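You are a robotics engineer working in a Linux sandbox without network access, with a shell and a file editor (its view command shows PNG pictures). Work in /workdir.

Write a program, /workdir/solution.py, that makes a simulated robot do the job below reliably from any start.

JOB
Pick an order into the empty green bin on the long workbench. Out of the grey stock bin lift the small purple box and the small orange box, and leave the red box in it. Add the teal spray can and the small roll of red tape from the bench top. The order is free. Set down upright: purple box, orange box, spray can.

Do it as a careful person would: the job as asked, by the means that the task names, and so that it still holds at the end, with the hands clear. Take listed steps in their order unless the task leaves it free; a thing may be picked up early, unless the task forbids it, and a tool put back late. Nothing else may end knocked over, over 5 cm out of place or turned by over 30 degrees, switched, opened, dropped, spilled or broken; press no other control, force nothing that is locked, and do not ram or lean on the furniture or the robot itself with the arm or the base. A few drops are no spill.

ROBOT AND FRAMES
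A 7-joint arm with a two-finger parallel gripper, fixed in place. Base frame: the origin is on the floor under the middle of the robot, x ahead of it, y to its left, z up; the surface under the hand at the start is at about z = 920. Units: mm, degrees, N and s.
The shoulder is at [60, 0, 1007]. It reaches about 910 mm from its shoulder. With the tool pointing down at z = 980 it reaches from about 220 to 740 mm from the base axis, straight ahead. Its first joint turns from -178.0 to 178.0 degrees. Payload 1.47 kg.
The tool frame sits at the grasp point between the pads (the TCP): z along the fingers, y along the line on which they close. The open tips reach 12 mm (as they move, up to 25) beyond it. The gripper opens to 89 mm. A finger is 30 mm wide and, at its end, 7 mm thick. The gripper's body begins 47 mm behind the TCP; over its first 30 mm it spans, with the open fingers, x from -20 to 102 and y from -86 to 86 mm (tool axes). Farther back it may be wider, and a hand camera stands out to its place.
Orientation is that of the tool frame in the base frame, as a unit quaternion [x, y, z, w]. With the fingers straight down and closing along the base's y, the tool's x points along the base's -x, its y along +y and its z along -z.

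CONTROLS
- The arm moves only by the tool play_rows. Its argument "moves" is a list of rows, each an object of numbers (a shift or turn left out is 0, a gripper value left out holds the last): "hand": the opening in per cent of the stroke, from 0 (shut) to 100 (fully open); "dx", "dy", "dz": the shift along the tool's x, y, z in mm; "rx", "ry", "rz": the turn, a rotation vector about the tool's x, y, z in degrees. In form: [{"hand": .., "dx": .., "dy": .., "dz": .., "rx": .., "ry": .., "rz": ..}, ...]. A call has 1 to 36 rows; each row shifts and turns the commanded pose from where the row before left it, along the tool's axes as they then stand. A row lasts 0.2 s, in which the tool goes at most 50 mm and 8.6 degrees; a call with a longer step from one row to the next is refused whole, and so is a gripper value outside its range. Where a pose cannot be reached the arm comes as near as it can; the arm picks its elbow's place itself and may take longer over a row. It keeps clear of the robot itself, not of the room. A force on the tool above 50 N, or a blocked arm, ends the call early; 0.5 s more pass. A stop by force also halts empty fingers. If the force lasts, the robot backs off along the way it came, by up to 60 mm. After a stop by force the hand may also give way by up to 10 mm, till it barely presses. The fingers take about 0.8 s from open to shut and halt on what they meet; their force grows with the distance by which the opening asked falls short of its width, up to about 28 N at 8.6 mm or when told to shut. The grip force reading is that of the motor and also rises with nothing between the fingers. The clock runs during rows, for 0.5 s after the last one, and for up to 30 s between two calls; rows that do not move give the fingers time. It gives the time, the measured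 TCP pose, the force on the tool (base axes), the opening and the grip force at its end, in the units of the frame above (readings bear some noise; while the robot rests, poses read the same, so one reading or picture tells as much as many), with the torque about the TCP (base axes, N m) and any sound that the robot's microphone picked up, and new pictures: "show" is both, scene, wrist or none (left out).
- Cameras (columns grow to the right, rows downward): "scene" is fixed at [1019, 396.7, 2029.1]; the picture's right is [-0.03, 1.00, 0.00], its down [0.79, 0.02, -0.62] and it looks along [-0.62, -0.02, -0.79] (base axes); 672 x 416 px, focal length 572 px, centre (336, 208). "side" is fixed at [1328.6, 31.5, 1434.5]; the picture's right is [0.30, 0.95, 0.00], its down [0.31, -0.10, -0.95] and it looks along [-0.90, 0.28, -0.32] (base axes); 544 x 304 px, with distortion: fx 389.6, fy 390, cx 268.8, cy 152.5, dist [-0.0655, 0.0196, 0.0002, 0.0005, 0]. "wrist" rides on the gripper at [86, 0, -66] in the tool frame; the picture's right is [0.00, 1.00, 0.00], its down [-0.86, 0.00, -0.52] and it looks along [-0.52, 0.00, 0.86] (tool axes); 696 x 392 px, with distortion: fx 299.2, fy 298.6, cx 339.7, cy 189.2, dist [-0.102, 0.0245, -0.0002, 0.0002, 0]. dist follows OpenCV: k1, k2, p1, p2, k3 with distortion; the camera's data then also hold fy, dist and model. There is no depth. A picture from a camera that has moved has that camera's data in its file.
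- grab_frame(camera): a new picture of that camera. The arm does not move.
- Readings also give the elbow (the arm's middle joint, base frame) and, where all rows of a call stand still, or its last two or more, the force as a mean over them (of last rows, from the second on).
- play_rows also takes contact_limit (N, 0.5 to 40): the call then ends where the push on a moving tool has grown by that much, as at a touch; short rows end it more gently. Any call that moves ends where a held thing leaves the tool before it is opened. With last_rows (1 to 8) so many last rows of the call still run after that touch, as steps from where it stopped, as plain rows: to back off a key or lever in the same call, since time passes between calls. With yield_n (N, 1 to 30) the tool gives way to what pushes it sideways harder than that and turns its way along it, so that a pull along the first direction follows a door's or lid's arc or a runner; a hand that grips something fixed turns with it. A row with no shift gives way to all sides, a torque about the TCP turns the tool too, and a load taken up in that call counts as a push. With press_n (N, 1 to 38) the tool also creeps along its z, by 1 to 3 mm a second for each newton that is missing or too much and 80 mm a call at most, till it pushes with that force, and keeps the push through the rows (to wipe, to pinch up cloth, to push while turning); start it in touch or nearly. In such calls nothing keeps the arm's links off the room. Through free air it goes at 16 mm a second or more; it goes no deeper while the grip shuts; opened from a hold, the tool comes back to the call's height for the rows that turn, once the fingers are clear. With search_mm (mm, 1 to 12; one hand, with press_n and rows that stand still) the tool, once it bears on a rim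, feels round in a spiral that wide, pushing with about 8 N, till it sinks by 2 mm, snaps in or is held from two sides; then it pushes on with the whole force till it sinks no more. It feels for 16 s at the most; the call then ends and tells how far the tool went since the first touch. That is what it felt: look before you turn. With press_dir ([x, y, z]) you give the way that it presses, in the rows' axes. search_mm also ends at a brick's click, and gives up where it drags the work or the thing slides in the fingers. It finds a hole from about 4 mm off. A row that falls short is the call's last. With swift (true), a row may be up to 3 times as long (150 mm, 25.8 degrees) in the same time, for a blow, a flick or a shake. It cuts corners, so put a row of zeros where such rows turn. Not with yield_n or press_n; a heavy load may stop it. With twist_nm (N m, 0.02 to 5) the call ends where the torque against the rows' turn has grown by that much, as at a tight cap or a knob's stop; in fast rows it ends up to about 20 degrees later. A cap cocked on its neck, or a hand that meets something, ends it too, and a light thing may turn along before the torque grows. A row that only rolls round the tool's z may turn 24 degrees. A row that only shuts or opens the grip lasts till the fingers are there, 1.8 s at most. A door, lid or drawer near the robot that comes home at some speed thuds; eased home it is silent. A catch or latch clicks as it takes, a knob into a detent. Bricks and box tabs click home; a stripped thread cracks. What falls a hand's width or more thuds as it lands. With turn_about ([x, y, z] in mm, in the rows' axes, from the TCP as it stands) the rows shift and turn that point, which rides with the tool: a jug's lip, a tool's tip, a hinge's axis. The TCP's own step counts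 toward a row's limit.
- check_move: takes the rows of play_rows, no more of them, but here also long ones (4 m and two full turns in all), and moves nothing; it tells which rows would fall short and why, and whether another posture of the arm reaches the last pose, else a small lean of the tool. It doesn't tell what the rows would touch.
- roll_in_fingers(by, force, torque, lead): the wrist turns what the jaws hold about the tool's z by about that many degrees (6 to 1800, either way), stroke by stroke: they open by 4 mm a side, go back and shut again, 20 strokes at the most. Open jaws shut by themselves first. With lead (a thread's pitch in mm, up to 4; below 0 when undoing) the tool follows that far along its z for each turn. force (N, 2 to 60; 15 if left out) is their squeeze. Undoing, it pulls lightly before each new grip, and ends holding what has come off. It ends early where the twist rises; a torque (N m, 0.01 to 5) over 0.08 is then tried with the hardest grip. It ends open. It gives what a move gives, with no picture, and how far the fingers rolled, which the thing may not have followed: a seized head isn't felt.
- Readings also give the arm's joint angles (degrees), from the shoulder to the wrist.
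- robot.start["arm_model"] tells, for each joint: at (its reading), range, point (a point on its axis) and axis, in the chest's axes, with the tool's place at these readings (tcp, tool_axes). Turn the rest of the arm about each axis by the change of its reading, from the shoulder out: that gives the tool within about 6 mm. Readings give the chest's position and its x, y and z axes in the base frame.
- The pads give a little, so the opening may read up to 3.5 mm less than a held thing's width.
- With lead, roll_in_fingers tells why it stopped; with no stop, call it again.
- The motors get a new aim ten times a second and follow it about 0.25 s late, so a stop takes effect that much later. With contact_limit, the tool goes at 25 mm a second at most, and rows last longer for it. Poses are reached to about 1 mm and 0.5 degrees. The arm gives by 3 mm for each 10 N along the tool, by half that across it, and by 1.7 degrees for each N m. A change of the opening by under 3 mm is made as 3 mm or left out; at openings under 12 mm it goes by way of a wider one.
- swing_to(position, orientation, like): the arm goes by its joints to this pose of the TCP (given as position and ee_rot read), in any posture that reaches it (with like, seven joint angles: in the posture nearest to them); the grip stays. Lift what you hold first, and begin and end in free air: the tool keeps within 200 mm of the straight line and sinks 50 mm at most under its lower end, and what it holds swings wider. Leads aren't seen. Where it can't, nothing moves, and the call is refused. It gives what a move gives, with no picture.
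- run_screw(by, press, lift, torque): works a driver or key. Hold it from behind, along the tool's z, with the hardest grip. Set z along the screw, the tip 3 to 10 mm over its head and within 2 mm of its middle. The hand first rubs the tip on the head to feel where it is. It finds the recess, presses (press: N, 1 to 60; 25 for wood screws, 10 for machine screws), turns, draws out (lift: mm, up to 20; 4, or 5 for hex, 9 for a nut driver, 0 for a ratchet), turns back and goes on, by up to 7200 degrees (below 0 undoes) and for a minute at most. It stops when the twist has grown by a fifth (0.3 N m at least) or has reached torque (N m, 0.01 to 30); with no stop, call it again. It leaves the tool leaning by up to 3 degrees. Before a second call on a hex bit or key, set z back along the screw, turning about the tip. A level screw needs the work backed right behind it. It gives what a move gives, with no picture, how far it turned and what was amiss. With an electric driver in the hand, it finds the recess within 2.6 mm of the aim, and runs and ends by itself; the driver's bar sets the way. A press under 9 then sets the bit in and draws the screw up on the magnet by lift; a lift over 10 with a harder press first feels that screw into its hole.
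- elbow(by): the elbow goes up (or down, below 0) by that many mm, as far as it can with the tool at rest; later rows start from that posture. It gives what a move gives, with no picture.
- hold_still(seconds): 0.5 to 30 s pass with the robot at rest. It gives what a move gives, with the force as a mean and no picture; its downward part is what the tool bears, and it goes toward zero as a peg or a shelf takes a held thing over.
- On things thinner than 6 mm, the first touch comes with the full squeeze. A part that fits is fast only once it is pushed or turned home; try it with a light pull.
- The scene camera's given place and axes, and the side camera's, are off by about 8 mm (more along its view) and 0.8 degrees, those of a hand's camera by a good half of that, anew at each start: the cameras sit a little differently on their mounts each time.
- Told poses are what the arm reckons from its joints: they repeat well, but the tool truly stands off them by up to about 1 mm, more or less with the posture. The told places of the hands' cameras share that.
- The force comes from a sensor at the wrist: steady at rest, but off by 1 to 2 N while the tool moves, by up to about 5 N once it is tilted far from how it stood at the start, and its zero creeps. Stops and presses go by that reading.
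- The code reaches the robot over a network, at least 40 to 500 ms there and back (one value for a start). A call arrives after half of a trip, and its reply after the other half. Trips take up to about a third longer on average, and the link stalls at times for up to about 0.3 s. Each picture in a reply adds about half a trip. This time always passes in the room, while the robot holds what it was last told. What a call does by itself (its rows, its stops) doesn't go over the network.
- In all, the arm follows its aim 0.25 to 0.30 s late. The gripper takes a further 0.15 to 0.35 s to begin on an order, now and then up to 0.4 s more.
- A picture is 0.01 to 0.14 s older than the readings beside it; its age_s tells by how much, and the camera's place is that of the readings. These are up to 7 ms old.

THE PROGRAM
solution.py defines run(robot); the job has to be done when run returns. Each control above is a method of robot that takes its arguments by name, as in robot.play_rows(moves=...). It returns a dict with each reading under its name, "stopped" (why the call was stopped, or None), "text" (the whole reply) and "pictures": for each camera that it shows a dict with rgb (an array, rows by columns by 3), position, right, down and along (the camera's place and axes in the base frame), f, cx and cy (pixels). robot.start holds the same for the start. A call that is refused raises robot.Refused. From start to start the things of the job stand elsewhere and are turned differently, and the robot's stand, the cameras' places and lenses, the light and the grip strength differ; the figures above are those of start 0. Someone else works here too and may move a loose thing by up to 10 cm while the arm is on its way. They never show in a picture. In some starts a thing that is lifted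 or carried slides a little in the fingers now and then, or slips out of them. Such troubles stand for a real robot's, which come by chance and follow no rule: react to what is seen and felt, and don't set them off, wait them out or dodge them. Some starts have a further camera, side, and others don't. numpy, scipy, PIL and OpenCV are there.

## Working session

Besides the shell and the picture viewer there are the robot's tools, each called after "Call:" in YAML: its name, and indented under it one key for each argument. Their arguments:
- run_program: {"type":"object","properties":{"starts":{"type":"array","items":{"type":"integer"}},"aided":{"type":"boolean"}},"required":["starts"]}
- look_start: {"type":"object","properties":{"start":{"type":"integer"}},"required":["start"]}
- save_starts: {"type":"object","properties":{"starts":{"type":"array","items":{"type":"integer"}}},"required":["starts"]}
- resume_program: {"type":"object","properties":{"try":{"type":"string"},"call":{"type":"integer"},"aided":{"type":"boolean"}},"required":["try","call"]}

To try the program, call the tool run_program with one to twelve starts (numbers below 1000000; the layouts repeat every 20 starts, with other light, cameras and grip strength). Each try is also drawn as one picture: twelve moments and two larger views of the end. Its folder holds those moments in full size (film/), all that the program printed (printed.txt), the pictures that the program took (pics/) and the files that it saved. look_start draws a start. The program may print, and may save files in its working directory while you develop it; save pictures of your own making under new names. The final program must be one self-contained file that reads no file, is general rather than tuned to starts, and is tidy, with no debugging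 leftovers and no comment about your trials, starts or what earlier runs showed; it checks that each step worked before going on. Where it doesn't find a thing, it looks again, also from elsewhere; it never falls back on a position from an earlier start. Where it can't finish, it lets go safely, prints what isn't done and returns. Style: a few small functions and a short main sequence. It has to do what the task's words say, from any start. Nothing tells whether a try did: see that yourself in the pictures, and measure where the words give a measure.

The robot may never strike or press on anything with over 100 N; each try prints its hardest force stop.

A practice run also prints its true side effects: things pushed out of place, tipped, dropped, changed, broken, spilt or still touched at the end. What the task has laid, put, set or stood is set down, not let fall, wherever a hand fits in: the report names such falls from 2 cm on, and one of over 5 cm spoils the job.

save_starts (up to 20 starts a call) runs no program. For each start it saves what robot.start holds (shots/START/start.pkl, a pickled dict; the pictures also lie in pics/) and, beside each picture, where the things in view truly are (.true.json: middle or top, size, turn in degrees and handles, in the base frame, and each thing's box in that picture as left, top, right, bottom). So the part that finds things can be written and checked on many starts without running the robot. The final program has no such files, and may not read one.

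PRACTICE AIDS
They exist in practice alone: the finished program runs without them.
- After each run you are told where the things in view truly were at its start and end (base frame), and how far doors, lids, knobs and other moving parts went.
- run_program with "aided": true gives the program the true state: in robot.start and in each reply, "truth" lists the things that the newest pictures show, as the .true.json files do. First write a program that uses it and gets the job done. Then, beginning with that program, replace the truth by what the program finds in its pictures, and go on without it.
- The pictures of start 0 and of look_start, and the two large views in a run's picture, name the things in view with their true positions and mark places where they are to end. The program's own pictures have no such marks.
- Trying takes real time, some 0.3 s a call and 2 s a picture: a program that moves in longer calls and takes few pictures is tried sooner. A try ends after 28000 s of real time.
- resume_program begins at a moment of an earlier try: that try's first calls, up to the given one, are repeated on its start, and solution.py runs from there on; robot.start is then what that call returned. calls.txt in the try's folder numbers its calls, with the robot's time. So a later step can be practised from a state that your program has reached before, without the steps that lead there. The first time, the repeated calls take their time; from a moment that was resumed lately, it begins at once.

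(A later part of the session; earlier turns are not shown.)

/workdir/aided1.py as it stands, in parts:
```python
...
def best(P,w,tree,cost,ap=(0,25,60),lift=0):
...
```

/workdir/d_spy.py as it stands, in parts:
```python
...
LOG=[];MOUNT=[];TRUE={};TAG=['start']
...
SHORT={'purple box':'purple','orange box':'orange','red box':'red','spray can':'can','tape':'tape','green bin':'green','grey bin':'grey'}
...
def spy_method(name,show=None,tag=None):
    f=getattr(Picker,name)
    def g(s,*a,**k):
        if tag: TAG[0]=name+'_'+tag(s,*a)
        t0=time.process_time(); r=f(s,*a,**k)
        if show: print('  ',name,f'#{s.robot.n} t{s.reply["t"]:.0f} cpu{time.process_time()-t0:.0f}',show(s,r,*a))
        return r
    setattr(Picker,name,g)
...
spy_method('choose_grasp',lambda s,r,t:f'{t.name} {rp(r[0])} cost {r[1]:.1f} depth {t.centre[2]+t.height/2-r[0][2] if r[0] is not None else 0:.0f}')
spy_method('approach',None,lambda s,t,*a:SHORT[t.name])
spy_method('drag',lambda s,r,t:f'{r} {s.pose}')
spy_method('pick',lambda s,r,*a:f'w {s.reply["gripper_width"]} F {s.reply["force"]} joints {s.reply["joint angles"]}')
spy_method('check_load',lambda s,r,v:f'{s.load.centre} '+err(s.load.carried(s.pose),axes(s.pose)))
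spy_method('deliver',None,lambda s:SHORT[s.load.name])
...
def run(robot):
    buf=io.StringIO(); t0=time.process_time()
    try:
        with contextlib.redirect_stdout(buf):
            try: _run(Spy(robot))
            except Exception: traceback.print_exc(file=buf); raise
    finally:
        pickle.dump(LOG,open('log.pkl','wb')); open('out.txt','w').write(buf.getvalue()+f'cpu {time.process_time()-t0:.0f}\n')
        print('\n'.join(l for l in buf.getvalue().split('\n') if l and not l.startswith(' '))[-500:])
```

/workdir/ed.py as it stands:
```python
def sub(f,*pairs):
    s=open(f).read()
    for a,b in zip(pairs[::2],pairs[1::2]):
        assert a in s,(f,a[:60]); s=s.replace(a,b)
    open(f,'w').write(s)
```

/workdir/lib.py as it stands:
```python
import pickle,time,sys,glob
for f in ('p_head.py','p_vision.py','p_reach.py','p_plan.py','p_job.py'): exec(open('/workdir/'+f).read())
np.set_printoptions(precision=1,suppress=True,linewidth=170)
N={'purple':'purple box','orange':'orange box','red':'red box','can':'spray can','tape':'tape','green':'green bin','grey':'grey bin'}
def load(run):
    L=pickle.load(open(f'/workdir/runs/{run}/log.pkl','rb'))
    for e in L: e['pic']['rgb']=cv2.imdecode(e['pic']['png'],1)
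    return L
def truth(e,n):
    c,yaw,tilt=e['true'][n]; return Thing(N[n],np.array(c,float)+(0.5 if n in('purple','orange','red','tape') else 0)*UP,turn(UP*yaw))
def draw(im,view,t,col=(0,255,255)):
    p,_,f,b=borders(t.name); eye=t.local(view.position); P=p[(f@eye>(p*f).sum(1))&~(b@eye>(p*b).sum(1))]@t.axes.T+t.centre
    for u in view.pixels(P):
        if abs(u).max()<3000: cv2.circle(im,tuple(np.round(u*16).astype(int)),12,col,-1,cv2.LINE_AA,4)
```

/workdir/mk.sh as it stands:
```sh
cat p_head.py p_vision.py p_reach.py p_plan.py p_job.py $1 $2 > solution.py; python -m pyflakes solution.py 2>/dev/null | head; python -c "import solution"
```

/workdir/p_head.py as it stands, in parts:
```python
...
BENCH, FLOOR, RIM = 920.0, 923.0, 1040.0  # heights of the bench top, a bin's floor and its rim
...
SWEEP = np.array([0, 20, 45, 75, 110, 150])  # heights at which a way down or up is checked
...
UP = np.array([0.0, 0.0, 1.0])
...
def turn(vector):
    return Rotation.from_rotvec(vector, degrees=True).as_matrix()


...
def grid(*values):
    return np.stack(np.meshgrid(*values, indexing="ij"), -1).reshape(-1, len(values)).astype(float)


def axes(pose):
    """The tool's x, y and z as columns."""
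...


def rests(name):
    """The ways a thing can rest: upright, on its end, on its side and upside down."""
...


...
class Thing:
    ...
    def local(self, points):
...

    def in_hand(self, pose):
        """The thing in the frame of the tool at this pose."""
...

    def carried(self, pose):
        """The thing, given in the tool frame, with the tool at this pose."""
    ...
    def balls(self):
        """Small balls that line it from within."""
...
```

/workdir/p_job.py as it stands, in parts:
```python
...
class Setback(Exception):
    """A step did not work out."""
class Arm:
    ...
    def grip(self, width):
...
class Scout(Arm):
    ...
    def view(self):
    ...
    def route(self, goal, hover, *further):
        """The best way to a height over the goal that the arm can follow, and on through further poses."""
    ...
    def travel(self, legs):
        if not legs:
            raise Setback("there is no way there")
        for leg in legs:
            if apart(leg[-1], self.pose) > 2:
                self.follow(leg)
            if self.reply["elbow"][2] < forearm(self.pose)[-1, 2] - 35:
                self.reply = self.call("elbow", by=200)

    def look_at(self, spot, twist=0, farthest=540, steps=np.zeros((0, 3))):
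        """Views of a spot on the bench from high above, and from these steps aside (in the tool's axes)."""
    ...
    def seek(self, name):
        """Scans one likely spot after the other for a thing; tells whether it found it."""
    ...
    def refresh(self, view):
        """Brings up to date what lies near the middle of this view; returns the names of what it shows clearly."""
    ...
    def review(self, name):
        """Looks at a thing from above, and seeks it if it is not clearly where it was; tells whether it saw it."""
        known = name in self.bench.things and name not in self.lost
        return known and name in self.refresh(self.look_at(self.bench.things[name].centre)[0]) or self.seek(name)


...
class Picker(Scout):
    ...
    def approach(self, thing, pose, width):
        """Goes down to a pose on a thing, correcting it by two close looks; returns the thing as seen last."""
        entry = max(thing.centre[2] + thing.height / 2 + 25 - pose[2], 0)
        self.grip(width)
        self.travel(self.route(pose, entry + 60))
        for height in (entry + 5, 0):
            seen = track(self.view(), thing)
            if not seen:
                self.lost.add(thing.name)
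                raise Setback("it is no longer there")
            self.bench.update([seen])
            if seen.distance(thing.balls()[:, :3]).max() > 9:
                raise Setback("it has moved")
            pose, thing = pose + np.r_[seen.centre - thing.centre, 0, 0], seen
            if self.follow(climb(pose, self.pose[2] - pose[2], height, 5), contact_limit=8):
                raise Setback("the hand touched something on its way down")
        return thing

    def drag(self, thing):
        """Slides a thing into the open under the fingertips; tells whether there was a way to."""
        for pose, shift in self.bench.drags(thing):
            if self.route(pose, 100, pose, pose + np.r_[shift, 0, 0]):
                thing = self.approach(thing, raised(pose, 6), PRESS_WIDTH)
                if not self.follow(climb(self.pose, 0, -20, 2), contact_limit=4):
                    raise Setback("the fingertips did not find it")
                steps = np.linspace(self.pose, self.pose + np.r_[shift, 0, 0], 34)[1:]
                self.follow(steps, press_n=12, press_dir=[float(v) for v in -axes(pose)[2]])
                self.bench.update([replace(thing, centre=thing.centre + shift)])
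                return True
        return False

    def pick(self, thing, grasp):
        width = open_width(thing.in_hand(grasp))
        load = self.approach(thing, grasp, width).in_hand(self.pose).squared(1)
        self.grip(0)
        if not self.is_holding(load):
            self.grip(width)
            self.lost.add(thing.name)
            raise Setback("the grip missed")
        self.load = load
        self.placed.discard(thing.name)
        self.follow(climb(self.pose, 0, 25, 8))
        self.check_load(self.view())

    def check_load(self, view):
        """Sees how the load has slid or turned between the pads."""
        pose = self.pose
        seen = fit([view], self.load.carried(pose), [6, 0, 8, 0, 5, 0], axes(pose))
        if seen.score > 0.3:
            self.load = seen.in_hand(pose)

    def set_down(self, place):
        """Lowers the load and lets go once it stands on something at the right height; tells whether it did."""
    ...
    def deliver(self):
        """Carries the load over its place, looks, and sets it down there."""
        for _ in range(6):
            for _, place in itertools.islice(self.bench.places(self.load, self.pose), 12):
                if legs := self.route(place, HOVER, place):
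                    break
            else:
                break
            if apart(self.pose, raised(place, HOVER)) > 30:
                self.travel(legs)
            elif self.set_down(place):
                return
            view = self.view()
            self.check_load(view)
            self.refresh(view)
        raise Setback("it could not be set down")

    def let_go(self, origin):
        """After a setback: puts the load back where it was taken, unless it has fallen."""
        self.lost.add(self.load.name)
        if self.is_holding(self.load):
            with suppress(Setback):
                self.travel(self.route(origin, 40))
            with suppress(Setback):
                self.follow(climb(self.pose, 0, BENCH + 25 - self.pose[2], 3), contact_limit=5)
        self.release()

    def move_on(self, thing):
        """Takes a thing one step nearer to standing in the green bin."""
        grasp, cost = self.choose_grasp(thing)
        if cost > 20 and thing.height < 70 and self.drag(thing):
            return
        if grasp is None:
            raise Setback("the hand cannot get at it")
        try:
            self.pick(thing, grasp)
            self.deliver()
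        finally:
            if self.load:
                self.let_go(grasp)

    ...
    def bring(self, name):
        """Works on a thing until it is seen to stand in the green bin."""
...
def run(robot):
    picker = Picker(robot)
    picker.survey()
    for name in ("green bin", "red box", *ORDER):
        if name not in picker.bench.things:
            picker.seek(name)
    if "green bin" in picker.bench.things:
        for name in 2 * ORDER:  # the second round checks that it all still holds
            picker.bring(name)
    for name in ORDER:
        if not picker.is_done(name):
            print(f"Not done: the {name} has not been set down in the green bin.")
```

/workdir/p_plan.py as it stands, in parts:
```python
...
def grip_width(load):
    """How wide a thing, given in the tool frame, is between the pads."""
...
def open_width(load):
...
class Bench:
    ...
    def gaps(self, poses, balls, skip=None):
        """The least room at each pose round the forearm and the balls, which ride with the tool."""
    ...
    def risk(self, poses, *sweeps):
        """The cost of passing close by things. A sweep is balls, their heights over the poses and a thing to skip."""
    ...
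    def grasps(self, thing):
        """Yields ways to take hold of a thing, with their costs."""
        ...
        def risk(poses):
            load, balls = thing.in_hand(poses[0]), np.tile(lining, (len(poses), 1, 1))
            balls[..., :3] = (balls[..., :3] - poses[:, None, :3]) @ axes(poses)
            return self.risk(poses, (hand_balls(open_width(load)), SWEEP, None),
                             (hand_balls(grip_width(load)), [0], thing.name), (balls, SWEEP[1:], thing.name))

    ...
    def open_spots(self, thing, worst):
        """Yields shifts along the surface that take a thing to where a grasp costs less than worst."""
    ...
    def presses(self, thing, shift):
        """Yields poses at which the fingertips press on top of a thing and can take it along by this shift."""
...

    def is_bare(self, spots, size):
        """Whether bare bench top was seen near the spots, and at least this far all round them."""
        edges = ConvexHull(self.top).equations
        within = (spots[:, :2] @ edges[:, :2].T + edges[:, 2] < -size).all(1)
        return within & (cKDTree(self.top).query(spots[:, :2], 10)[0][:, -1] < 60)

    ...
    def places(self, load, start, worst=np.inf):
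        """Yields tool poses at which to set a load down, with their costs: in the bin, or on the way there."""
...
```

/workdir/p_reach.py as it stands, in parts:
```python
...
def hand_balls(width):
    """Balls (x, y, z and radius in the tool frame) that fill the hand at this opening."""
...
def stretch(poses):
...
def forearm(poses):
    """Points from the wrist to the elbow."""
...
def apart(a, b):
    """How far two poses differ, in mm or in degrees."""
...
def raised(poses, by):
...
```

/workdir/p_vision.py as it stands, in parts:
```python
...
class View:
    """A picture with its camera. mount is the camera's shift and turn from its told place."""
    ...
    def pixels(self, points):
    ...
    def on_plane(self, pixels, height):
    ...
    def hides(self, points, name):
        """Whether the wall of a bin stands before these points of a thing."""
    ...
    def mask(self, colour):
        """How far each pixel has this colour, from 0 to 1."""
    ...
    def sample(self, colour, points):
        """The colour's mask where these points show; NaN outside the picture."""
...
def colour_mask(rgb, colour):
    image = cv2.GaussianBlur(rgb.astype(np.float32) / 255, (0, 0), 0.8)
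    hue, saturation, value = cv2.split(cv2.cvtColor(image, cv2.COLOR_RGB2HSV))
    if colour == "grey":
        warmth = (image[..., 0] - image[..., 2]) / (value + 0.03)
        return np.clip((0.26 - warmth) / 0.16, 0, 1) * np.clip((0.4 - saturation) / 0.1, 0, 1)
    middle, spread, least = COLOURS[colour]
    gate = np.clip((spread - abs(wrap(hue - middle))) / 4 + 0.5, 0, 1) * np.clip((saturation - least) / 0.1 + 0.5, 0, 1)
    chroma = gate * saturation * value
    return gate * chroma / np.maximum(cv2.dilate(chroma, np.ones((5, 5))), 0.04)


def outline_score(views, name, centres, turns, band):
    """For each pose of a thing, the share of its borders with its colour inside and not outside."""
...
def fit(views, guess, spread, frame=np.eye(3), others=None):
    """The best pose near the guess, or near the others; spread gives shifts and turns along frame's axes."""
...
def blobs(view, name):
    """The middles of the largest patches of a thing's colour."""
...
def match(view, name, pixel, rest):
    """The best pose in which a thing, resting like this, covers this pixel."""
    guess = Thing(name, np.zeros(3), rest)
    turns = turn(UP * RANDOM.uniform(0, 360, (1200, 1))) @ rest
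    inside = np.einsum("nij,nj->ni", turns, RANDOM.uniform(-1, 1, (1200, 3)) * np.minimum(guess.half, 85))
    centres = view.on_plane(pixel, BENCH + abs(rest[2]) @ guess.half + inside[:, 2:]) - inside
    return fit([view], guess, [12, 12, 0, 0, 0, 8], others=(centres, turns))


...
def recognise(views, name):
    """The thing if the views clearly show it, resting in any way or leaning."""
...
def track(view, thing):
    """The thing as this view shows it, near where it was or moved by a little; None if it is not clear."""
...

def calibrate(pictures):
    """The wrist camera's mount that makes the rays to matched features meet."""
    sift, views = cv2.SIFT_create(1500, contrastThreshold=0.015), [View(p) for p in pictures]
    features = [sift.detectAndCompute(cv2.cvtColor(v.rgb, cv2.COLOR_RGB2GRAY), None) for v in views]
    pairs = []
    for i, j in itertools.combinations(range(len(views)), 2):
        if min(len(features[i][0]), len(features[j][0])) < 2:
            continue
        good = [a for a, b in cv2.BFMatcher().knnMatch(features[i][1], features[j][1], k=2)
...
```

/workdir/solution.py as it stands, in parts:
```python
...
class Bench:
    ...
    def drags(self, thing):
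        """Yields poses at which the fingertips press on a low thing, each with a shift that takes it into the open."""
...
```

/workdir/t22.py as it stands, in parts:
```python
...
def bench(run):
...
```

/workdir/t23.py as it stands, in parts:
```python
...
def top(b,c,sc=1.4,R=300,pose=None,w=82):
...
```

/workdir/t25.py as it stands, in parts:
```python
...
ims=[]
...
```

View /workdir/runs/020_start26/film.png

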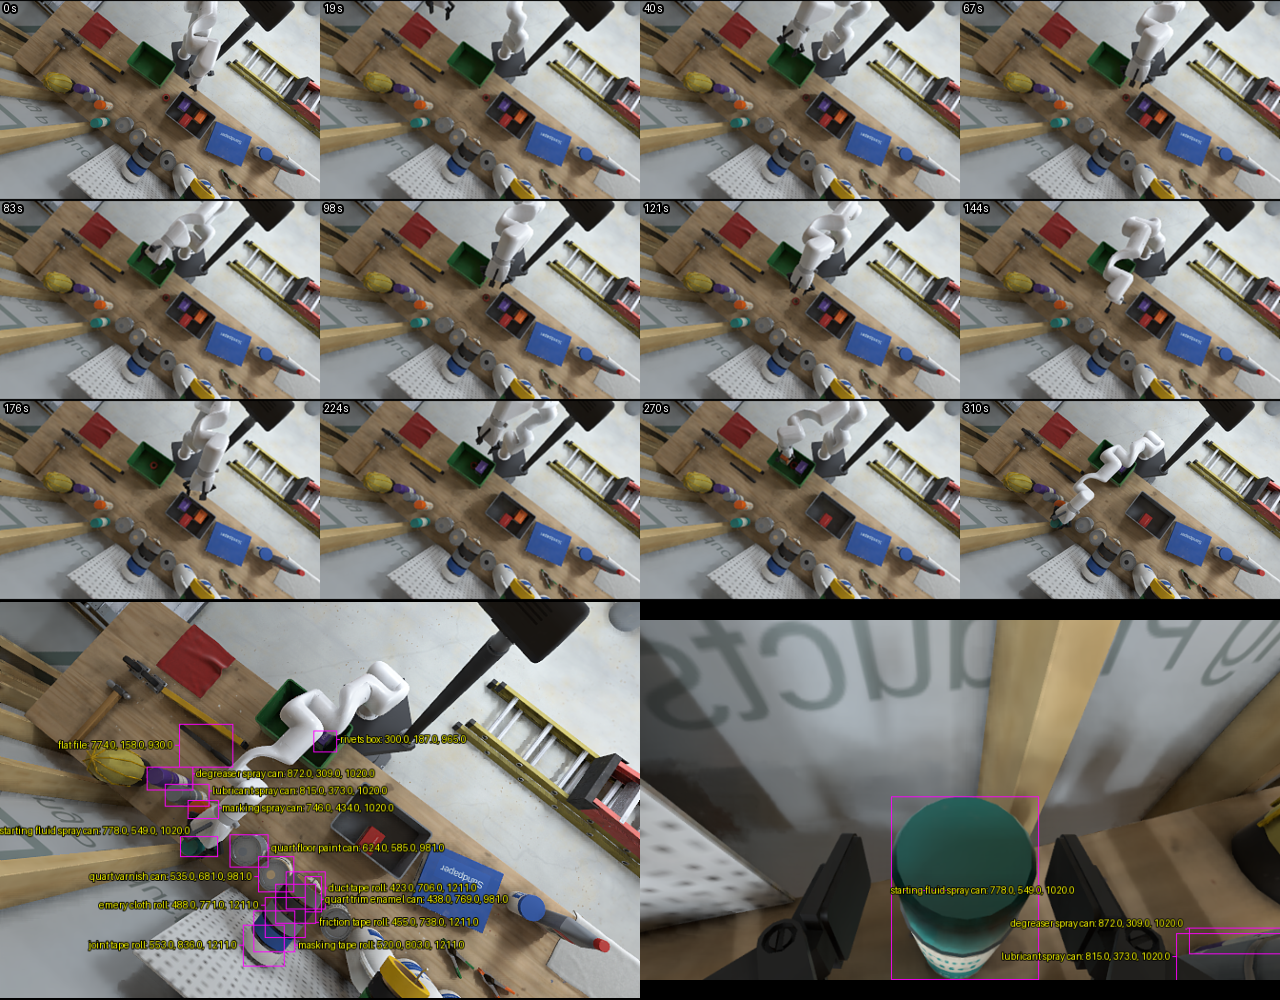

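```bash
cd /workdir && export OMP_NUM_THREADS=1 && cat > t35.py <<'E'
from t23 import *
b=bench('008_start6'); t=b.things['spray can']; t0=time.time()
g=list(itertools.islice(b.grasps(t),8)); print(time.time()-t0,t.centre)
for c,p in g: print('  ',round(c,1),p,t.local(p[:3]),stretch(p).round(),[b.gaps(raised(p[None],h),hand_balls(open_width(t.in_hand(p))))[0].round() for h in SWEEP])
cv2.imwrite('v/t.png',top(b,t.centre,sc=1.6,R=260,pose=g[0][1] if g else None,w=80))
E
python t35.py
```

```text
0.15063714981079102 [ 778.  549. 1020.]
   39.3 [ 767.8  542.7 1118.   391.4   75. ] [10.2  6.3 98. ] 642.0 [np.float64(6.0), np.float64(8.0), np.float64(27.0), np.float64(39.0), np.float64(50.0), np.float64(50.0)]
   44.7 [ 767.8  542.7 1121.   391.4   80. ] [ 10.2   6.3 101. ] 641.0 [np.float64(4.0), np.float64(10.0), np.float64(22.0), np.float64(32.0), np.float64(45.0), np.float64(50.0)]
   48.9 [ 767.2  543.9 1121.   385.4   80. ] [ 10.8   5.1 101. ] 643.0 [np.float64(2.0), np.float64(9.0), np.float64(24.0), np.float64(34.0), np.float64(46.0), np.float64(50.0)]
   49.6 [ 768.5  541.7 1121.    37.4   75. ] [  9.5   7.3 101. ] 642.0 [np.float64(2.0), np.float64(9.0), np.float64(29.0), np.float64(39.0), np.float64(50.0), np.float64(50.0)]
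   50.2 [ 767.2  543.9 1112.   385.4   75. ] [10.8  5.1 92. ] 644.0 [np.float64(1.0), np.float64(7.0), np.float64(22.0), np.float64(38.0), np.float64(50.0), np.float64(50.0)]
   70.0 [ 768.5  541.7 1121.    37.4   80. ] [  9.5   7.3 101. ] 641.0 [np.float64(0.0), np.float64(9.0), np.float64(21.0), np.float64(31.0), np.float64(44.0), np.float64(50.0)]
   80.8 [ 768.5  541.7 1106.    37.4   70. ] [ 9.5  7.3 86. ] 644.0 [np.float64(0.0), np.float64(7.0), np.float64(17.0), np.float64(42.0), np.float64(50.0), np.float64(50.0)]
   93.6 [ 767.8  542.7 1103.   391.4   70. ] [10.2  6.3 83. ] 644.0 [np.float64(1.0), np.float64(7.0), np.float64(14.0), np.float64(42.0), np.float64(50.0), np.float64(50.0)]
```

View /workdir/v/t.png

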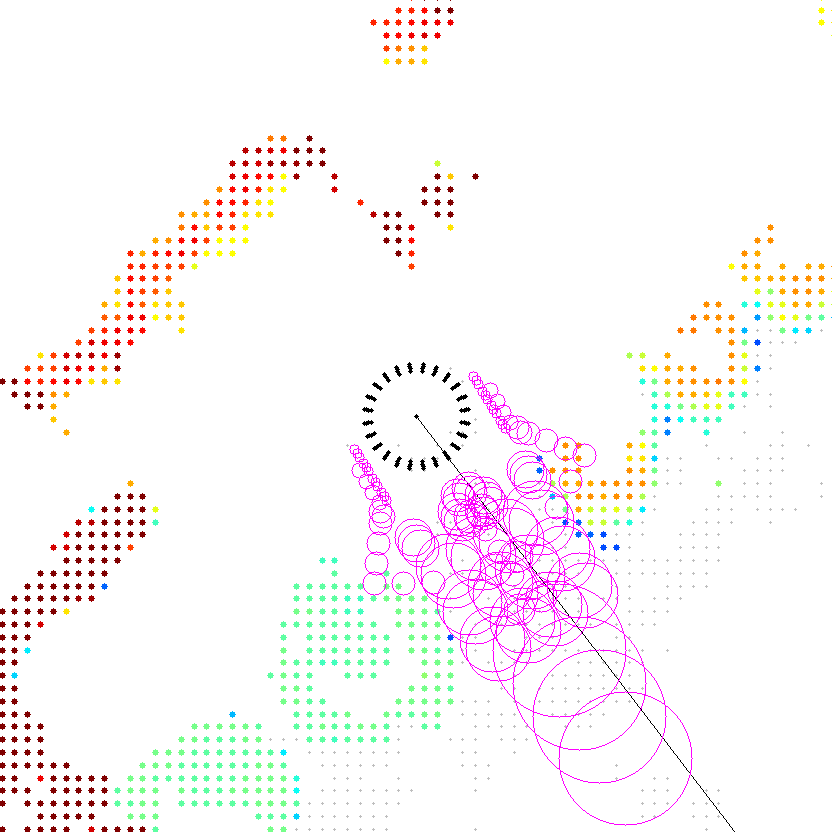

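```bash
cd /workdir && export OMP_NUM_THREADS=1 && cat > e1.py <<'E'
from ed import sub
sub('p_vision.py',
'''    if colour == "grey":''','''    if colour == "white":
        return image.min(2)
    if colour == "grey":''',
'''    """The best pose in which a thing, resting like this, covers this pixel."""
''','''    """The best pose in which a thing, resting like this, covers this pixel. Its white label tells which way round."""
''',
'''    return fit([view], guess, [12, 12, 0, 0, 0, 8], others=(centres, turns))
''','''    best = fit([view], guess, [12, 12, 0, 0, 0, 8], others=(centres, turns))
    if best.score < 0.3 or abs(rest[2, 2]) > 0.9:
        return best
    pivot, flip = view.on_plane(pixel, BENCH + best.height)[0], turn(180 * UP)
    twin = fit([view], Thing(name, pivot + flip @ (best.centre - pivot), flip @ best.axes), [8, 8, 0, 0, 0, 2])
    return max(best, twin, key=lambda t: t.score + np.nan_to_num(view.sample("white", t.balls()[:, :3])).mean())
''',
'''def calibrate(pictures):''','''def slide(view, thing, closing):
    """How far a held thing has slid down between pads that close along this line."""
    across, along, lean, drop = grid([-2, 0, 2], [-1, 1], [-2, 0, 2], np.arange(-10, 41, 2)).T
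    centres = thing.centre + np.c_[across, along, -drop] @ [np.cross(closing, UP), closing, UP]
    scores = outline_score([view], thing.name, centres, turn(np.outer(lean, closing)) @ thing.axes, 2) - abs(drop) / 400
    return drop[scores.argmax()] if scores.max() > 0.3 else 0


def calibrate(pictures):''')
sub('p_plan.py',
'''(hand_balls(grip_width(load)), [0], thing.name), (balls, SWEEP[1:], thing.name))''',
'''(shut, [0], thing.name), (balls, SWEEP[1:], thing.name))''',
'''            return self.risk(poses, (hand_balls(open_width(load)), SWEEP, None),''',
'''            shut = np.vstack([hand_balls(grip_width(load) - squeeze) for squeeze in (0, 12)])
            return self.risk(poses, (hand_balls(open_width(load)), SWEEP, None),''')
sub('p_job.py',
'''forearm(self.pose)[-1, 2] - 35:''','''max(forearm(self.pose)[-1, 2] - 35, RIM + 90):''',
'''        known = name in self.bench.things and name not in self.lost
        return known and name in self.refresh(self.look_at(self.bench.things[name].centre)[0]) or self.seek(name)
''','''        last = self.bench.things.get(name)
        seen = last and name not in self.lost and name in self.refresh(self.look_at(last.centre)[0])
        return seen and np.linalg.norm(self.bench.things[name].centre - last.centre) < 10 or self.seek(name)
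''',
'''            seen = track(self.view(), thing)
''','''            view = self.view()
            seen = thing if view.hides(thing.centre + UP * thing.height / 2, thing.name) else track(view, thing)
''',
'''    def drag(self, thing):
        """Slides a thing into the open under the fingertips; tells whether there was a way to."""
        for pose, shift in self.bench.drags(thing):
''','''    def drag(self, thing, worst):
        """Slides a thing under the fingertips to where a grasp costs less; tells whether there was a way to."""
        for pose, shift in self.bench.drags(thing, worst):
''',
'''        self.grip(0)
''','''        unloaded = self.reply["force"][2]
        self.grip(0)
''',
'''        self.check_load(self.view())

    def check_load(self, view):
        """Sees how the load has slid or turned between the pads."""
        pose = self.pose
        seen = fit([view], self.load.carried(pose), [6, 0, 8, 0, 5, 0], axes(pose))
        if seen.score > 0.3:
            self.load = seen.in_hand(pose)
''','''        if unloaded - self.reply["force"][2] > 7:
            raise Setback("it is caught on something")
        if self.check_load(self.view()) > 12:
            raise Setback("it slid in the fingers")

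    def check_load(self, view):
        """Sees, and tells, how far the load has slid."""
        thing = self.load.carried(self.pose)
        drop = slide(view, thing, axes(self.pose)[:, 1])
        self.load = replace(thing, centre=thing.centre - drop * UP).in_hand(self.pose)
        return drop
''',
'''        for _ in range(6):
            for _, place in itertools.islice(self.bench.places(self.load, self.pose), 12):
''','''        misses = 0
        for _ in range(7):
            for _, place in itertools.islice(self.bench.places(self.load, self.pose), misses // 2, 12):
''',
'''            elif self.set_down(place):
                return
''','''            elif self.set_down(place):
                return
            else:
                misses += 1
''',
'''                self.travel(self.route(origin, 40))
''','''                if apart(self.pose, origin) > 45:
                    self.travel(self.route(origin, 40))
''',
'''        if cost > 20 and thing.height < 70 and self.drag(thing):''','''        if cost > 30 and thing.height < 100 and self.drag(thing, cost - 10):''',
'''            picker.bring(name)
''','''            picker.bring(name)
        with suppress(Setback):
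            picker.look_at(picker.bench.things["green bin"].centre)
''')
sub('p_plan.py','''    def is_bare(self, spots, size):''','''    def drags(self, thing, worst):
        """Yields pairs of such a pose and such a shift."""
        for shift in self.open_spots(thing, worst):
            yield from ((pose, shift) for _, pose in itertools.islice(self.presses(thing, shift), 3))

    def is_bare(self, spots, size):''')
sub('d_spy.py',"spy_method('drag',lambda s,r,t:","spy_method('drag',lambda s,r,t,w:",
"lambda s,r,v:f'{s.load.centre} '","lambda s,r,v:f'drop {r} {s.load.centre} '",
"spy_method('approach'","""BENCHES=[]
def keep(s,t):
    BENCHES.append(dict(n=s.robot.n,things={k:vars(v) for k,v in s.bench.things.items()},top=s.bench.top.astype('f4'),clutter=s.bench.clutter.astype('f4'),pose=s.pose)); return SHORT[t.name]
spy_method('move_on',None,keep)
spy_method('approach'""",
"pickle.dump(LOG,open('log.pkl','wb'));","pickle.dump(LOG,open('log.pkl','wb')); pickle.dump(BENCHES,open('bench.pkl','wb'));")
E
python e1.py && sh mk.sh d_spy.py && cat > t36.py <<'E'
from lib import *
L=load('019_start23')
for n0 in (206,244,298,315,332,434,506):
    es=[e for e in L if e['cam']=='wrist' and e['n']>=n0][:5]; es=[e for e in es if e['tag']==es[0]['tag']]
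    vs=[View(e['pic'],e['mount']) for e in es]; t0=time.time(); t=recognise(vs,'purple box')
    print(n0,len(vs),t and (round(t.score,2),t.centre-es[0]['true']['purple'][0],t.axes[2]),time.time()-t0)
E
python t36.py; python t25.py; python t22.py
```

```text
206 5 (np.float64(0.76), array([-0.7,  1.9, -3. ]), array([-1.,  0.,  0.])) 0.5657131671905518
244 5 (np.float64(0.61), array([-44. , -17.9,  -3. ]), array([0., 1., 0.])) 0.5006535053253174
298 2 None 0.3039402961730957
315 2 (np.float64(0.68), array([ 0.7,  1.2, -3. ]), array([0., 1., 0.])) 0.2908949851989746
332 1 (np.float64(0.77), array([-0.3,  1.2, -3. ]), array([0., 1., 0.])) 0.24078583717346191
434 2 (np.float64(0.54), array([ 1.9,  0.7, -3. ]), array([0., 1., 0.])) 0.2897200584411621
506 1 (np.float64(0.82), array([-0.5, -0. , -3. ]), array([0., 1., 0.])) 0.23720860481262207
008_start2 0.5105404853820801
008_start2
  tape   r364 dep -7 roll -6 tilt 0 gap 7 | c 2.0 uv [-28.  -0.] roll -2 tilt 0 st 342 H 1095 t 0.7 0.1 0.1
  purple r497 dep 8 roll -40 tilt 0 gap 6 | c 4.4 uv [-36.  70.] roll 18 tilt 0 st 347 H 1095 t 1.0 0.1 0.1
  orange r597 dep 8 roll -51 tilt 0 gap 6 | c 6.3 uv [-36. -70.] roll 37 tilt 0 st 397 H 1095 t 1.1 0.1 0.1
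  spray can NO GRASP 0.5s
008_start6
  tape   r481 dep -7 roll -66 tilt -5 gap 7 | c 2.0 uv [28.  0.] roll -9 tilt -5 st 340 H 1095 t 1.0 0.1 0.1
  purple r507 dep 5 roll -32 tilt 0 gap 7 | c 2.6 uv [ 36. -70.] roll 9 tilt 0 st 336 H 1095 t 0.8 0.1 0.1
  orange r594 dep 8 roll -44 tilt 0 gap 6 | c 5.4 uv [36. 70.] roll 32 tilt 0 st 370 H 1095 t 1.0 0.0 0.1
  spray  r892 dep 2 roll -6 tilt 75 gap 6 | c 19.5 uv [-56.  14.] roll 34 tilt 75 st 232 H 1170 t 0.2 0.1 0.0
009_start41
  tape   r431 dep -7 roll 90 tilt 0 gap 7 | c 2.6 uv [28.  0.] roll 0 tilt 0 st 449 H 1095 t 1.3 0.1 0.1
  purple r507 dep 5 roll -32 tilt 0 gap 7 | c 1.9 uv [ 36. -70.] roll -8 tilt 0 st 472 H 1095 t 0.8 0.1 0.1
  orange r594 dep 8 roll -44 tilt 0 gap 6 | c 4.4 uv [36. 70.] roll 8 tilt 0 st 470 H 1095 t 0.8 0.1 0.1
  spray  r679 dep 35 roll 24 tilt 15 gap 6 | c 1.0 uv [-48.   0.] roll 0 tilt 15 st 518 H 1095 t 0.4 0.1 0.0
009_start45
  tape   r237 dep -7 roll 0 tilt -10 gap 7 | c 1.9 uv [28.  0.] roll -0 tilt -10 st 410 H 1095 t 0.8 0.1 0.1
  purple r427 dep 8 roll -33 tilt 0 gap 6 | c 4.7 uv [ 36. -70.] roll 37 tilt 0 st 356 H 1095 t 1.1 0.1 0.1
  orange r516 dep 8 roll -46 tilt 0 gap 6 | c 6.5 uv [36. 70.] roll 52 tilt 0 st 434 H 1170 t 1.4 0.1 0.1
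  spray  r583 dep 35 roll 0 tilt 0 gap 7 | c 1.7 uv [-48.  -0.] roll -7 tilt 0 st 496 H 1095 t 0.4 0.1 0.0
009_start49
  tape   r450 dep -7 roll -84 tilt 0 gap 7 | c 1.9 uv [-28.   0.] roll -11 tilt 0 st 319 H 1095 t 1.1 0.1 0.1
  purple r466 dep 8 roll -36 tilt 0 gap 6 | c 3.4 uv [-36.  70.] roll 8 tilt 0 st 334 H 1095 t 0.9 0.1 0.1
  orange r560 dep 5 roll -48 tilt 0 gap 7 | c 4.4 uv [-36. -70.] roll 31 tilt 0 st 370 H 1095 t 1.0 0.1 0.1
  spray  r559 dep 35 roll 0 tilt 0 gap 7 | c 0.8 uv [48. -0.] roll 1 tilt 0 st 465 H 1095 t 0.3 0.1 0.0
010_start51
  tape   r400 dep -7 roll -30 tilt 0 gap 7 | c 2.3 uv [28.  0.] roll -10 tilt 0 st 336 H 1095 t 1.0 0.1 0.1
  purple r567 dep 8 roll -41 tilt 0 gap 6 | c 4.2 uv [ 36. -70.] roll 9 tilt 0 st 349 H 1095 t 0.9 0.1 0.1
  orange r668 dep 5 roll -50 tilt 15 gap 6 | c 6.4 uv [36. 70.] roll 30 tilt 15 st 331 H 1095 t 1.0 0.0 0.1
  spray  r635 dep 35 roll 0 tilt 5 gap 7 | c 1.5 uv [-48.  -0.] roll 1 tilt 5 st 459 H 1095 t 0.3 0.1 0.0
010_start52
  tape   r372 dep -7 roll -30 tilt 0 gap 7 | c 1.8 uv [28. -0.] roll 4 tilt 0 st 384 H 1095 t 0.7 0.1 0.1
  purple r535 dep 8 roll -37 tilt 0 gap 6 | c 3.2 uv [ 36. -70.] roll -6 tilt 0 st 406 H 1095 t 0.9 0.1 0.1
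  orange r629 dep 8 roll -47 tilt 5 gap 6 | c 5.0 uv [36. 70.] roll 14 tilt 5 st 393 H 1095 t 0.9 0.0 0.1
  spray  r653 dep 35 roll 0 tilt 10 gap 7 | c 1.1 uv [-48.   0.] roll 3 tilt 10 st 482 H 1095 t 0.2 0.1 0.0
010_start53
  tape   r470 dep -7 roll -48 tilt 0 gap 7 | c 2.5 uv [-28.   0.] roll 13 tilt 0 st 386 H 1095 t 1.1 0.1 0.1
  purple r507 dep 5 roll -32 tilt 0 gap 7 | c 3.8 uv [-36.  70.] roll 35 tilt 0 st 376 H 1095 t 1.0 0.1 0.1
  orange r594 dep 8 roll -44 tilt 0 gap 6 | c 6.4 uv [-36. -70.] roll 50 tilt 0 st 451 H 1145 t 1.2 0.1 0.1
  spray  r625 dep 35 roll 0 tilt 5 gap 7 | c 1.9 uv [48.  0.] roll 6 tilt 5 st 493 H 1095 t 0.4 0.1 0.0
010_start55
  tape   r311 dep -7 roll -6 tilt 0 gap 7 | c 2.8 uv [24.  0.] roll -50 tilt 0 st 470 H 1095 t 1.1 0.1 0.1
  purple r482 dep 8 roll -28 tilt 0 gap 6 | c 4.9 uv [36. 70.] roll 83 tilt 0 st 434 H 1095 t 1.4 0.2 0.1
  orange r561 dep 5 roll -40 tilt 0 gap 7 | c 4.7 uv [ 36. -70.] roll -95 tilt 0 st 557 H 1095 t 1.1 0.1 0.1
  spray  r805 dep 26 roll 0 tilt 45 gap 7 | c 2.5 uv [-52.  -0.] roll 4 tilt 45 st 349 H 1095 t 0.9 0.1 0.0
010_start57
  tape   r424 dep -7 roll 6 tilt 0 gap 7 | c 2.5 uv [24. -0.] roll 34 tilt 0 st 381 H 1095 t 1.0 0.1 0.1
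  purple r567 dep 8 roll -41 tilt 0 gap 6 | c 5.0 uv [36. 70.] roll -98 tilt 0 st 465 H 1095 t 1.4 0.2 0.1
  orange r668 dep 5 roll -50 tilt 15 gap 6 | c 6.2 uv [ 36. -70.] roll -101 tilt 15 st 367 H 1095 t 1.1 0.1 0.1
  spray  r653 dep 35 roll 0 tilt 10 gap 7 | c 1.5 uv [-48.  -0.] roll 10 tilt 10 st 439 H 1095 t 0.3 0.0 0.0
011_start40
  tape   r626 dep -7 roll -60 tilt -5 gap 7 | c 2.1 uv [28. -0.] roll -3 tilt -5 st 371 H 1095 t 0.9 0.1 0.1
  purple r606 dep 8 roll -38 tilt 0 gap 6 | c 3.4 uv [ 36. -70.] roll 1 tilt 0 st 368 H 1095 t 0.7 0.1 0.1
  orange r700 dep 2 roll -47 tilt 25 gap 7 | c 6.7 uv [36. 70.] roll 22 tilt 25 st 292 H 1095 t 1.0 0.0 0.1
  spray  r694 dep 35 roll 0 tilt 15 gap 7 | c 1.4 uv [-48.   0.] roll -5 tilt 15 st 430 H 1095 t 0.3 0.0 0.0
011_start44
  tape   r479 dep -7 roll 0 tilt 0 gap 7 | c 3.3 uv [-24.  -0.] roll -40 tilt 0 st 366 H 1095 t 1.0 0.1 0.0
  purple r567 dep 8 roll -41 tilt 0 gap 6 | c 5.0 uv [-36.  70.] roll -87 tilt 0 st 451 H 1095 t 1.2 0.1 0.1
  orange r668 dep 5 roll -50 tilt 15 gap 6 | c 6.0 uv [-36. -70.] roll -86 tilt 15 st 340 H 1095 t 1.0 0.1 0.1
  spray  r626 dep 35 roll 0 tilt 5 gap 7 | c 1.4 uv [48.  0.] roll 0 tilt 5 st 442 H 1095 t 0.3 0.0 0.0
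011_start47
  tape   r587 dep -7 roll 0 tilt 0 gap 7 | c 1.9 uv [-28.  -0.] roll 7 tilt -0 st 380 H 1095 t 0.8 0.1 0.1
  purple r606 dep 8 roll -38 tilt 0 gap 6 | c 3.6 uv [-36.  70.] roll -3 tilt 0 st 399 H 1095 t 0.7 0.1 0.1
  orange r700 dep 2 roll -47 tilt 25 gap 7 | c 6.6 uv [-36. -70.] roll 17 tilt 25 st 312 H 1095 t 1.0 0.0 0.1
  spray  r698 dep 35 roll 0 tilt 15 gap 7 | c 1.3 uv [48. -0.] roll 6 tilt 15 st 457 H 1095 t 0.3 0.1 0.0
011_start48
  tape   r385 dep -7 roll -6 tilt 0 gap 7 | c 1.8 uv [-28.   0.] roll 4 tilt 0 st 522 H 1095 t 0.8 0.1 0.1
  purple r577 dep 8 roll -34 tilt 0 gap 6 | c 3.0 uv [-36.  70.] roll -3 tilt 0 st 535 H 1095 t 0.8 0.1 0.1
  orange r665 dep 8 roll -44 tilt 10 gap 5 | c 5.3 uv [-36. -70.] roll 11 tilt 10 st 500 H 1095 t 0.9 0.1 0.1
  spray  r763 dep 32 roll 0 tilt 35 gap 7 | c 1.5 uv [48. -0.] roll 3 tilt 35 st 493 H 1095 t 0.8 0.1 0.0
011_start50
  tape   r425 dep -7 roll 90 tilt 0 gap 7 | c 3.4 uv [24. -0.] roll -25 tilt 0 st 365 H 1095 t 1.4 0.1 0.1
  purple r497 dep 8 roll -40 tilt 0 gap 6 | c 4.7 uv [ 36. -70.] roll -75 tilt 0 st 446 H 1095 t 1.3 0.1 0.1
  orange r597 dep 8 roll -51 tilt 0 gap 6 | c 5.3 uv [36. 70.] roll -68 tilt 0 st 341 H 1095 t 1.0 0.1 0.1
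  spray  r636 dep 35 roll 0 tilt 5 gap 7 | c 1.4 uv [-48.  -0.] roll -1 tilt 5 st 454 H 1095 t 0.3 0.1 0.0
011_start54
  tape   r317 dep -7 roll 18 tilt 0 gap 7 | c 2.3 uv [24.  0.] roll 32 tilt 0 st 360 H 1095 t 0.9 0.1 0.1
  purple r497 dep 8 roll -40 tilt 0 gap 6 | c 5.1 uv [ 36. -70.] roll 77 tilt 0 st 336 H 1095 t 1.6 0.2 0.1
  orange r597 dep 8 roll -51 tilt 0 gap 6 | c 6.0 uv [36. 70.] roll -99 tilt 0 st 443 H 1095 t 1.2 0.1 0.1
  spray  r674 dep 35 roll 0 tilt 15 gap 7 | c 2.0 uv [-48.  -0.] roll 7 tilt 15 st 402 H 1095 t 0.4 0.1 0.0
011_start56
  tape   r252 dep -7 roll -12 tilt -5 gap 7 | c 1.3 uv [28. -0.] roll -3 tilt -5 st 369 H 1095 t 0.5 0.1 0.1
  purple r466 dep 8 roll -36 tilt 0 gap 6 | c 3.2 uv [ 36. -70.] roll 1 tilt 0 st 365 H 1095 t 0.8 0.1 0.1
  orange r560 dep 5 roll -48 tilt 0 gap 7 | c 4.1 uv [36. 70.] roll 23 tilt 0 st 390 H 1095 t 1.0 0.1 0.1
  spray  r588 dep 35 roll 0 tilt 0 gap 7 | c 0.8 uv [-48.   0.] roll -5 tilt 0 st 492 H 1095 t 0.3 0.1 0.0
011_start58
  tape   r418 dep -7 roll 90 tilt 0 gap 7 | c 2.4 uv [24. -0.] roll -22 tilt 0 st 386 H 1095 t 1.2 0.1 0.1
  purple r535 dep 8 roll -37 tilt 0 gap 6 | c 4.5 uv [ 36. -70.] roll -72 tilt 0 st 465 H 1095 t 1.2 0.1 0.1
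  orange r629 dep 8 roll -47 tilt 5 gap 6 | c 5.4 uv [36. 70.] roll -65 tilt 5 st 351 H 1095 t 1.1 0.1 0.1
  spray  r711 dep 32 roll 0 tilt 20 gap 7 | c 1.4 uv [-48.  -0.] roll 1 tilt 20 st 410 H 1095 t 0.4 0.1 0.0
011_start59
  tape   r527 dep -10 roll -90 tilt 0 gap 7 | c 2.0 uv [-28.   0.] roll -66 tilt 0 st 445 H 1095 t 1.5 0.1 0.0
  purple r606 dep 8 roll -38 tilt 0 gap 6 | c 4.8 uv [-36.  70.] roll -96 tilt 0 st 529 H 1095 t 1.3 0.2 0.1
  orange r700 dep 8 roll -47 tilt 20 gap 4 | c 7.2 uv [-16. -84.] roll -5 tilt 20 st 310 H 1095 t 1.1 0.1 0.1
  spray  r742 dep 29 roll 0 tilt 25 gap 7 | c 1.5 uv [48.  0.] roll 3 tilt 25 st 411 H 1095 t 0.7 0.1 0.0Traceback (most recent call last):
  File "/workdir/t25.py", line 7, in <module>
    t0=time.time(); d=list(itertools.islice(b.drags(t),2)) if not run.endswith('6') else []; print('  drags',d,time.time()-t0)
                                            ~~~~~~~^^^
TypeError: Bench.drags() missing 1 required positional argument: 'worst'
```

```bash
cd /workdir && export OMP_NUM_THREADS=1 && cat > t37.py <<'E'
from lib import *
L=load('019_start23'); ims=[]
for n0 in (244,298):
    es=[e for e in L if e['cam']=='wrist' and e['n']>=n0][:5]; es=[e for e in es if e['tag']==es[0]['tag']]
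    vs=[View(e['pic'],e['mount']) for e in es]; c=es[0]['true']['purple'][0]
    im=vs[0].rgb.copy()
    for px in blobs(vs[0],'purple box'):
        for k in range(3):
            t=match(vs[0],'purple box',px,rests('purple box')[2]); print(n0,px,round(t.score,2),t.centre-c,np.nan_to_num(vs[0].sample("white", t.balls()[:, :3])).mean())
    tr=max((Thing('purple box',c,turn(UP*(-65+a))@rests('purple box')[2]) for a in (0,180)),key=lambda t:fit(vs[:1],t,[2,2,0,0,0,1]).score)
    print('true',fit(vs[:1],tr,[2,2,0,0,0,1]).score,fit(vs,tr,[2,2,0,0,0,1]).score,np.nan_to_num(vs[0].sample("white", tr.balls()[:, :3])).mean())
    draw(im,vs[0],tr); u=vs[0].pixels(c).astype(int); m=np.dstack([vs[0].mask('purple')*255]*3).astype('u1')
    ims.append(np.hstack([cv2.resize(x[max(u[1]-70,0):max(u[1]-70,0)+140,u[0]-90:u[0]+90,::-1],None,fx=3,fy=3) for x in (im,m)]))
cv2.imwrite('v/s.png',np.vstack(ims))
E
python t37.py; sed -i 's/b.drags(t)/b.drags(t,np.inf)/' t25.py; python t25.py; cp v/s.png v/t.png; python t37.py >/dev/null
```

```text
244 [267.  166.6] 0.63 [-44.6 -17.   -3. ] 0.26523346
244 [267.  166.6] 0.63 [-44.6 -17.   -3. ] 0.2651639
244 [267.  166.6] 0.63 [-44.6 -17.   -3. ] 0.26522532
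true 0.6106926609241691 0.583047251064768 0.25278836
298 [349.9 172.9] 0.76 [-1.5  1.8 -3. ] 0.2962738
298 [349.9 172.9] 0.76 [-1.5  1.9 -3. ] 0.29653355
298 [349.9 172.9] 0.76 [-1.5  1.8 -3. ] 0.29630572
true 0.7318310488791374 0.38557141016661095 0.28492343
008_start2 0.4833214282989502
  drags [(array([ 615.8,  489.8, 1014.5,   30. ,   25. ]), array([-131. , -212.9,    0. ])), (array([ 616.1,  489.3, 1014.5,   20. ,   25. ]), array([-131. , -212.9,    0. ]))] 0.20299100875854492
[ 61.5   1.5 -85.1] [12.7 23.3 22.2 34.8 50.  50.  35.4 22.3 14.7]
008_start6 0.1357100009918213
   39.3 [ 767.8  542.7 1118.   391.4   75. ] [10.2  6.3 98. ] 642.0 [np.float64(6.0), np.float64(8.0), np.float64(27.0), np.float64(39.0), np.float64(50.0), np.float64(50.0)]
   44.7 [ 767.8  542.7 1121.   391.4   80. ] [ 10.2   6.3 101. ] 641.0 [np.float64(4.0), np.float64(10.0), np.float64(22.0), np.float64(32.0), np.float64(45.0), np.float64(50.0)]
   48.9 [ 767.2  543.9 1121.   385.4   80. ] [ 10.8   5.1 101. ] 643.0 [np.float64(2.0), np.float64(9.0), np.float64(24.0), np.float64(34.0), np.float64(46.0), np.float64(50.0)]
   49.6 [ 768.5  541.7 1121.    37.4   75. ] [  9.5   7.3 101. ] 642.0 [np.float64(2.0), np.float64(9.0), np.float64(29.0), np.float64(39.0), np.float64(50.0), np.float64(50.0)]
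  drags [] 7.62939453125e-06
011_start59 0.8784151077270508
   6.9 [244.  494.  949.  339.6   0. ] [ 0.   0.  19.5] 489.0 [np.float64(7.0), np.float64(8.0), np.float64(12.0), np.float64(24.0), np.float64(25.0), np.float64(50.0)]
   7.0 [244.  494.  949.  333.6   0. ] [ 0.   0.  19.5] 489.0 [np.float64(7.0), np.float64(12.0), np.float64(15.0), np.float64(28.0), np.float64(29.0), np.float64(50.0)]
   7.1 [244.  494.  949.  327.6   0. ] [ 0.   0.  19.5] 489.0 [np.float64(7.0), np.float64(15.0), np.float64(18.0), np.float64(32.0), np.float64(33.0), np.float64(50.0)]
   7.2 [244.  494.  949.  321.6   0. ] [ 0.   0.  19.5] 489.0 [np.float64(7.0), np.float64(16.0), np.float64(22.0), np.float64(37.0), np.float64(37.0), np.float64(50.0)]
  drags [(array([233.5, 485.2, 964.2,  40. ,  60. ]), array([-265.9,  -46.9,    0. ])), (array([230.7, 486.6, 965.3,  40. ,  55. ]), array([-265.9,  -46.9,    0. ]))] 3.4200539588928223
[10.5  8.8 34.7] [ 4.2  4.6 13.6 10.5 29.6 23.  16.3  9.3  9.3]
```

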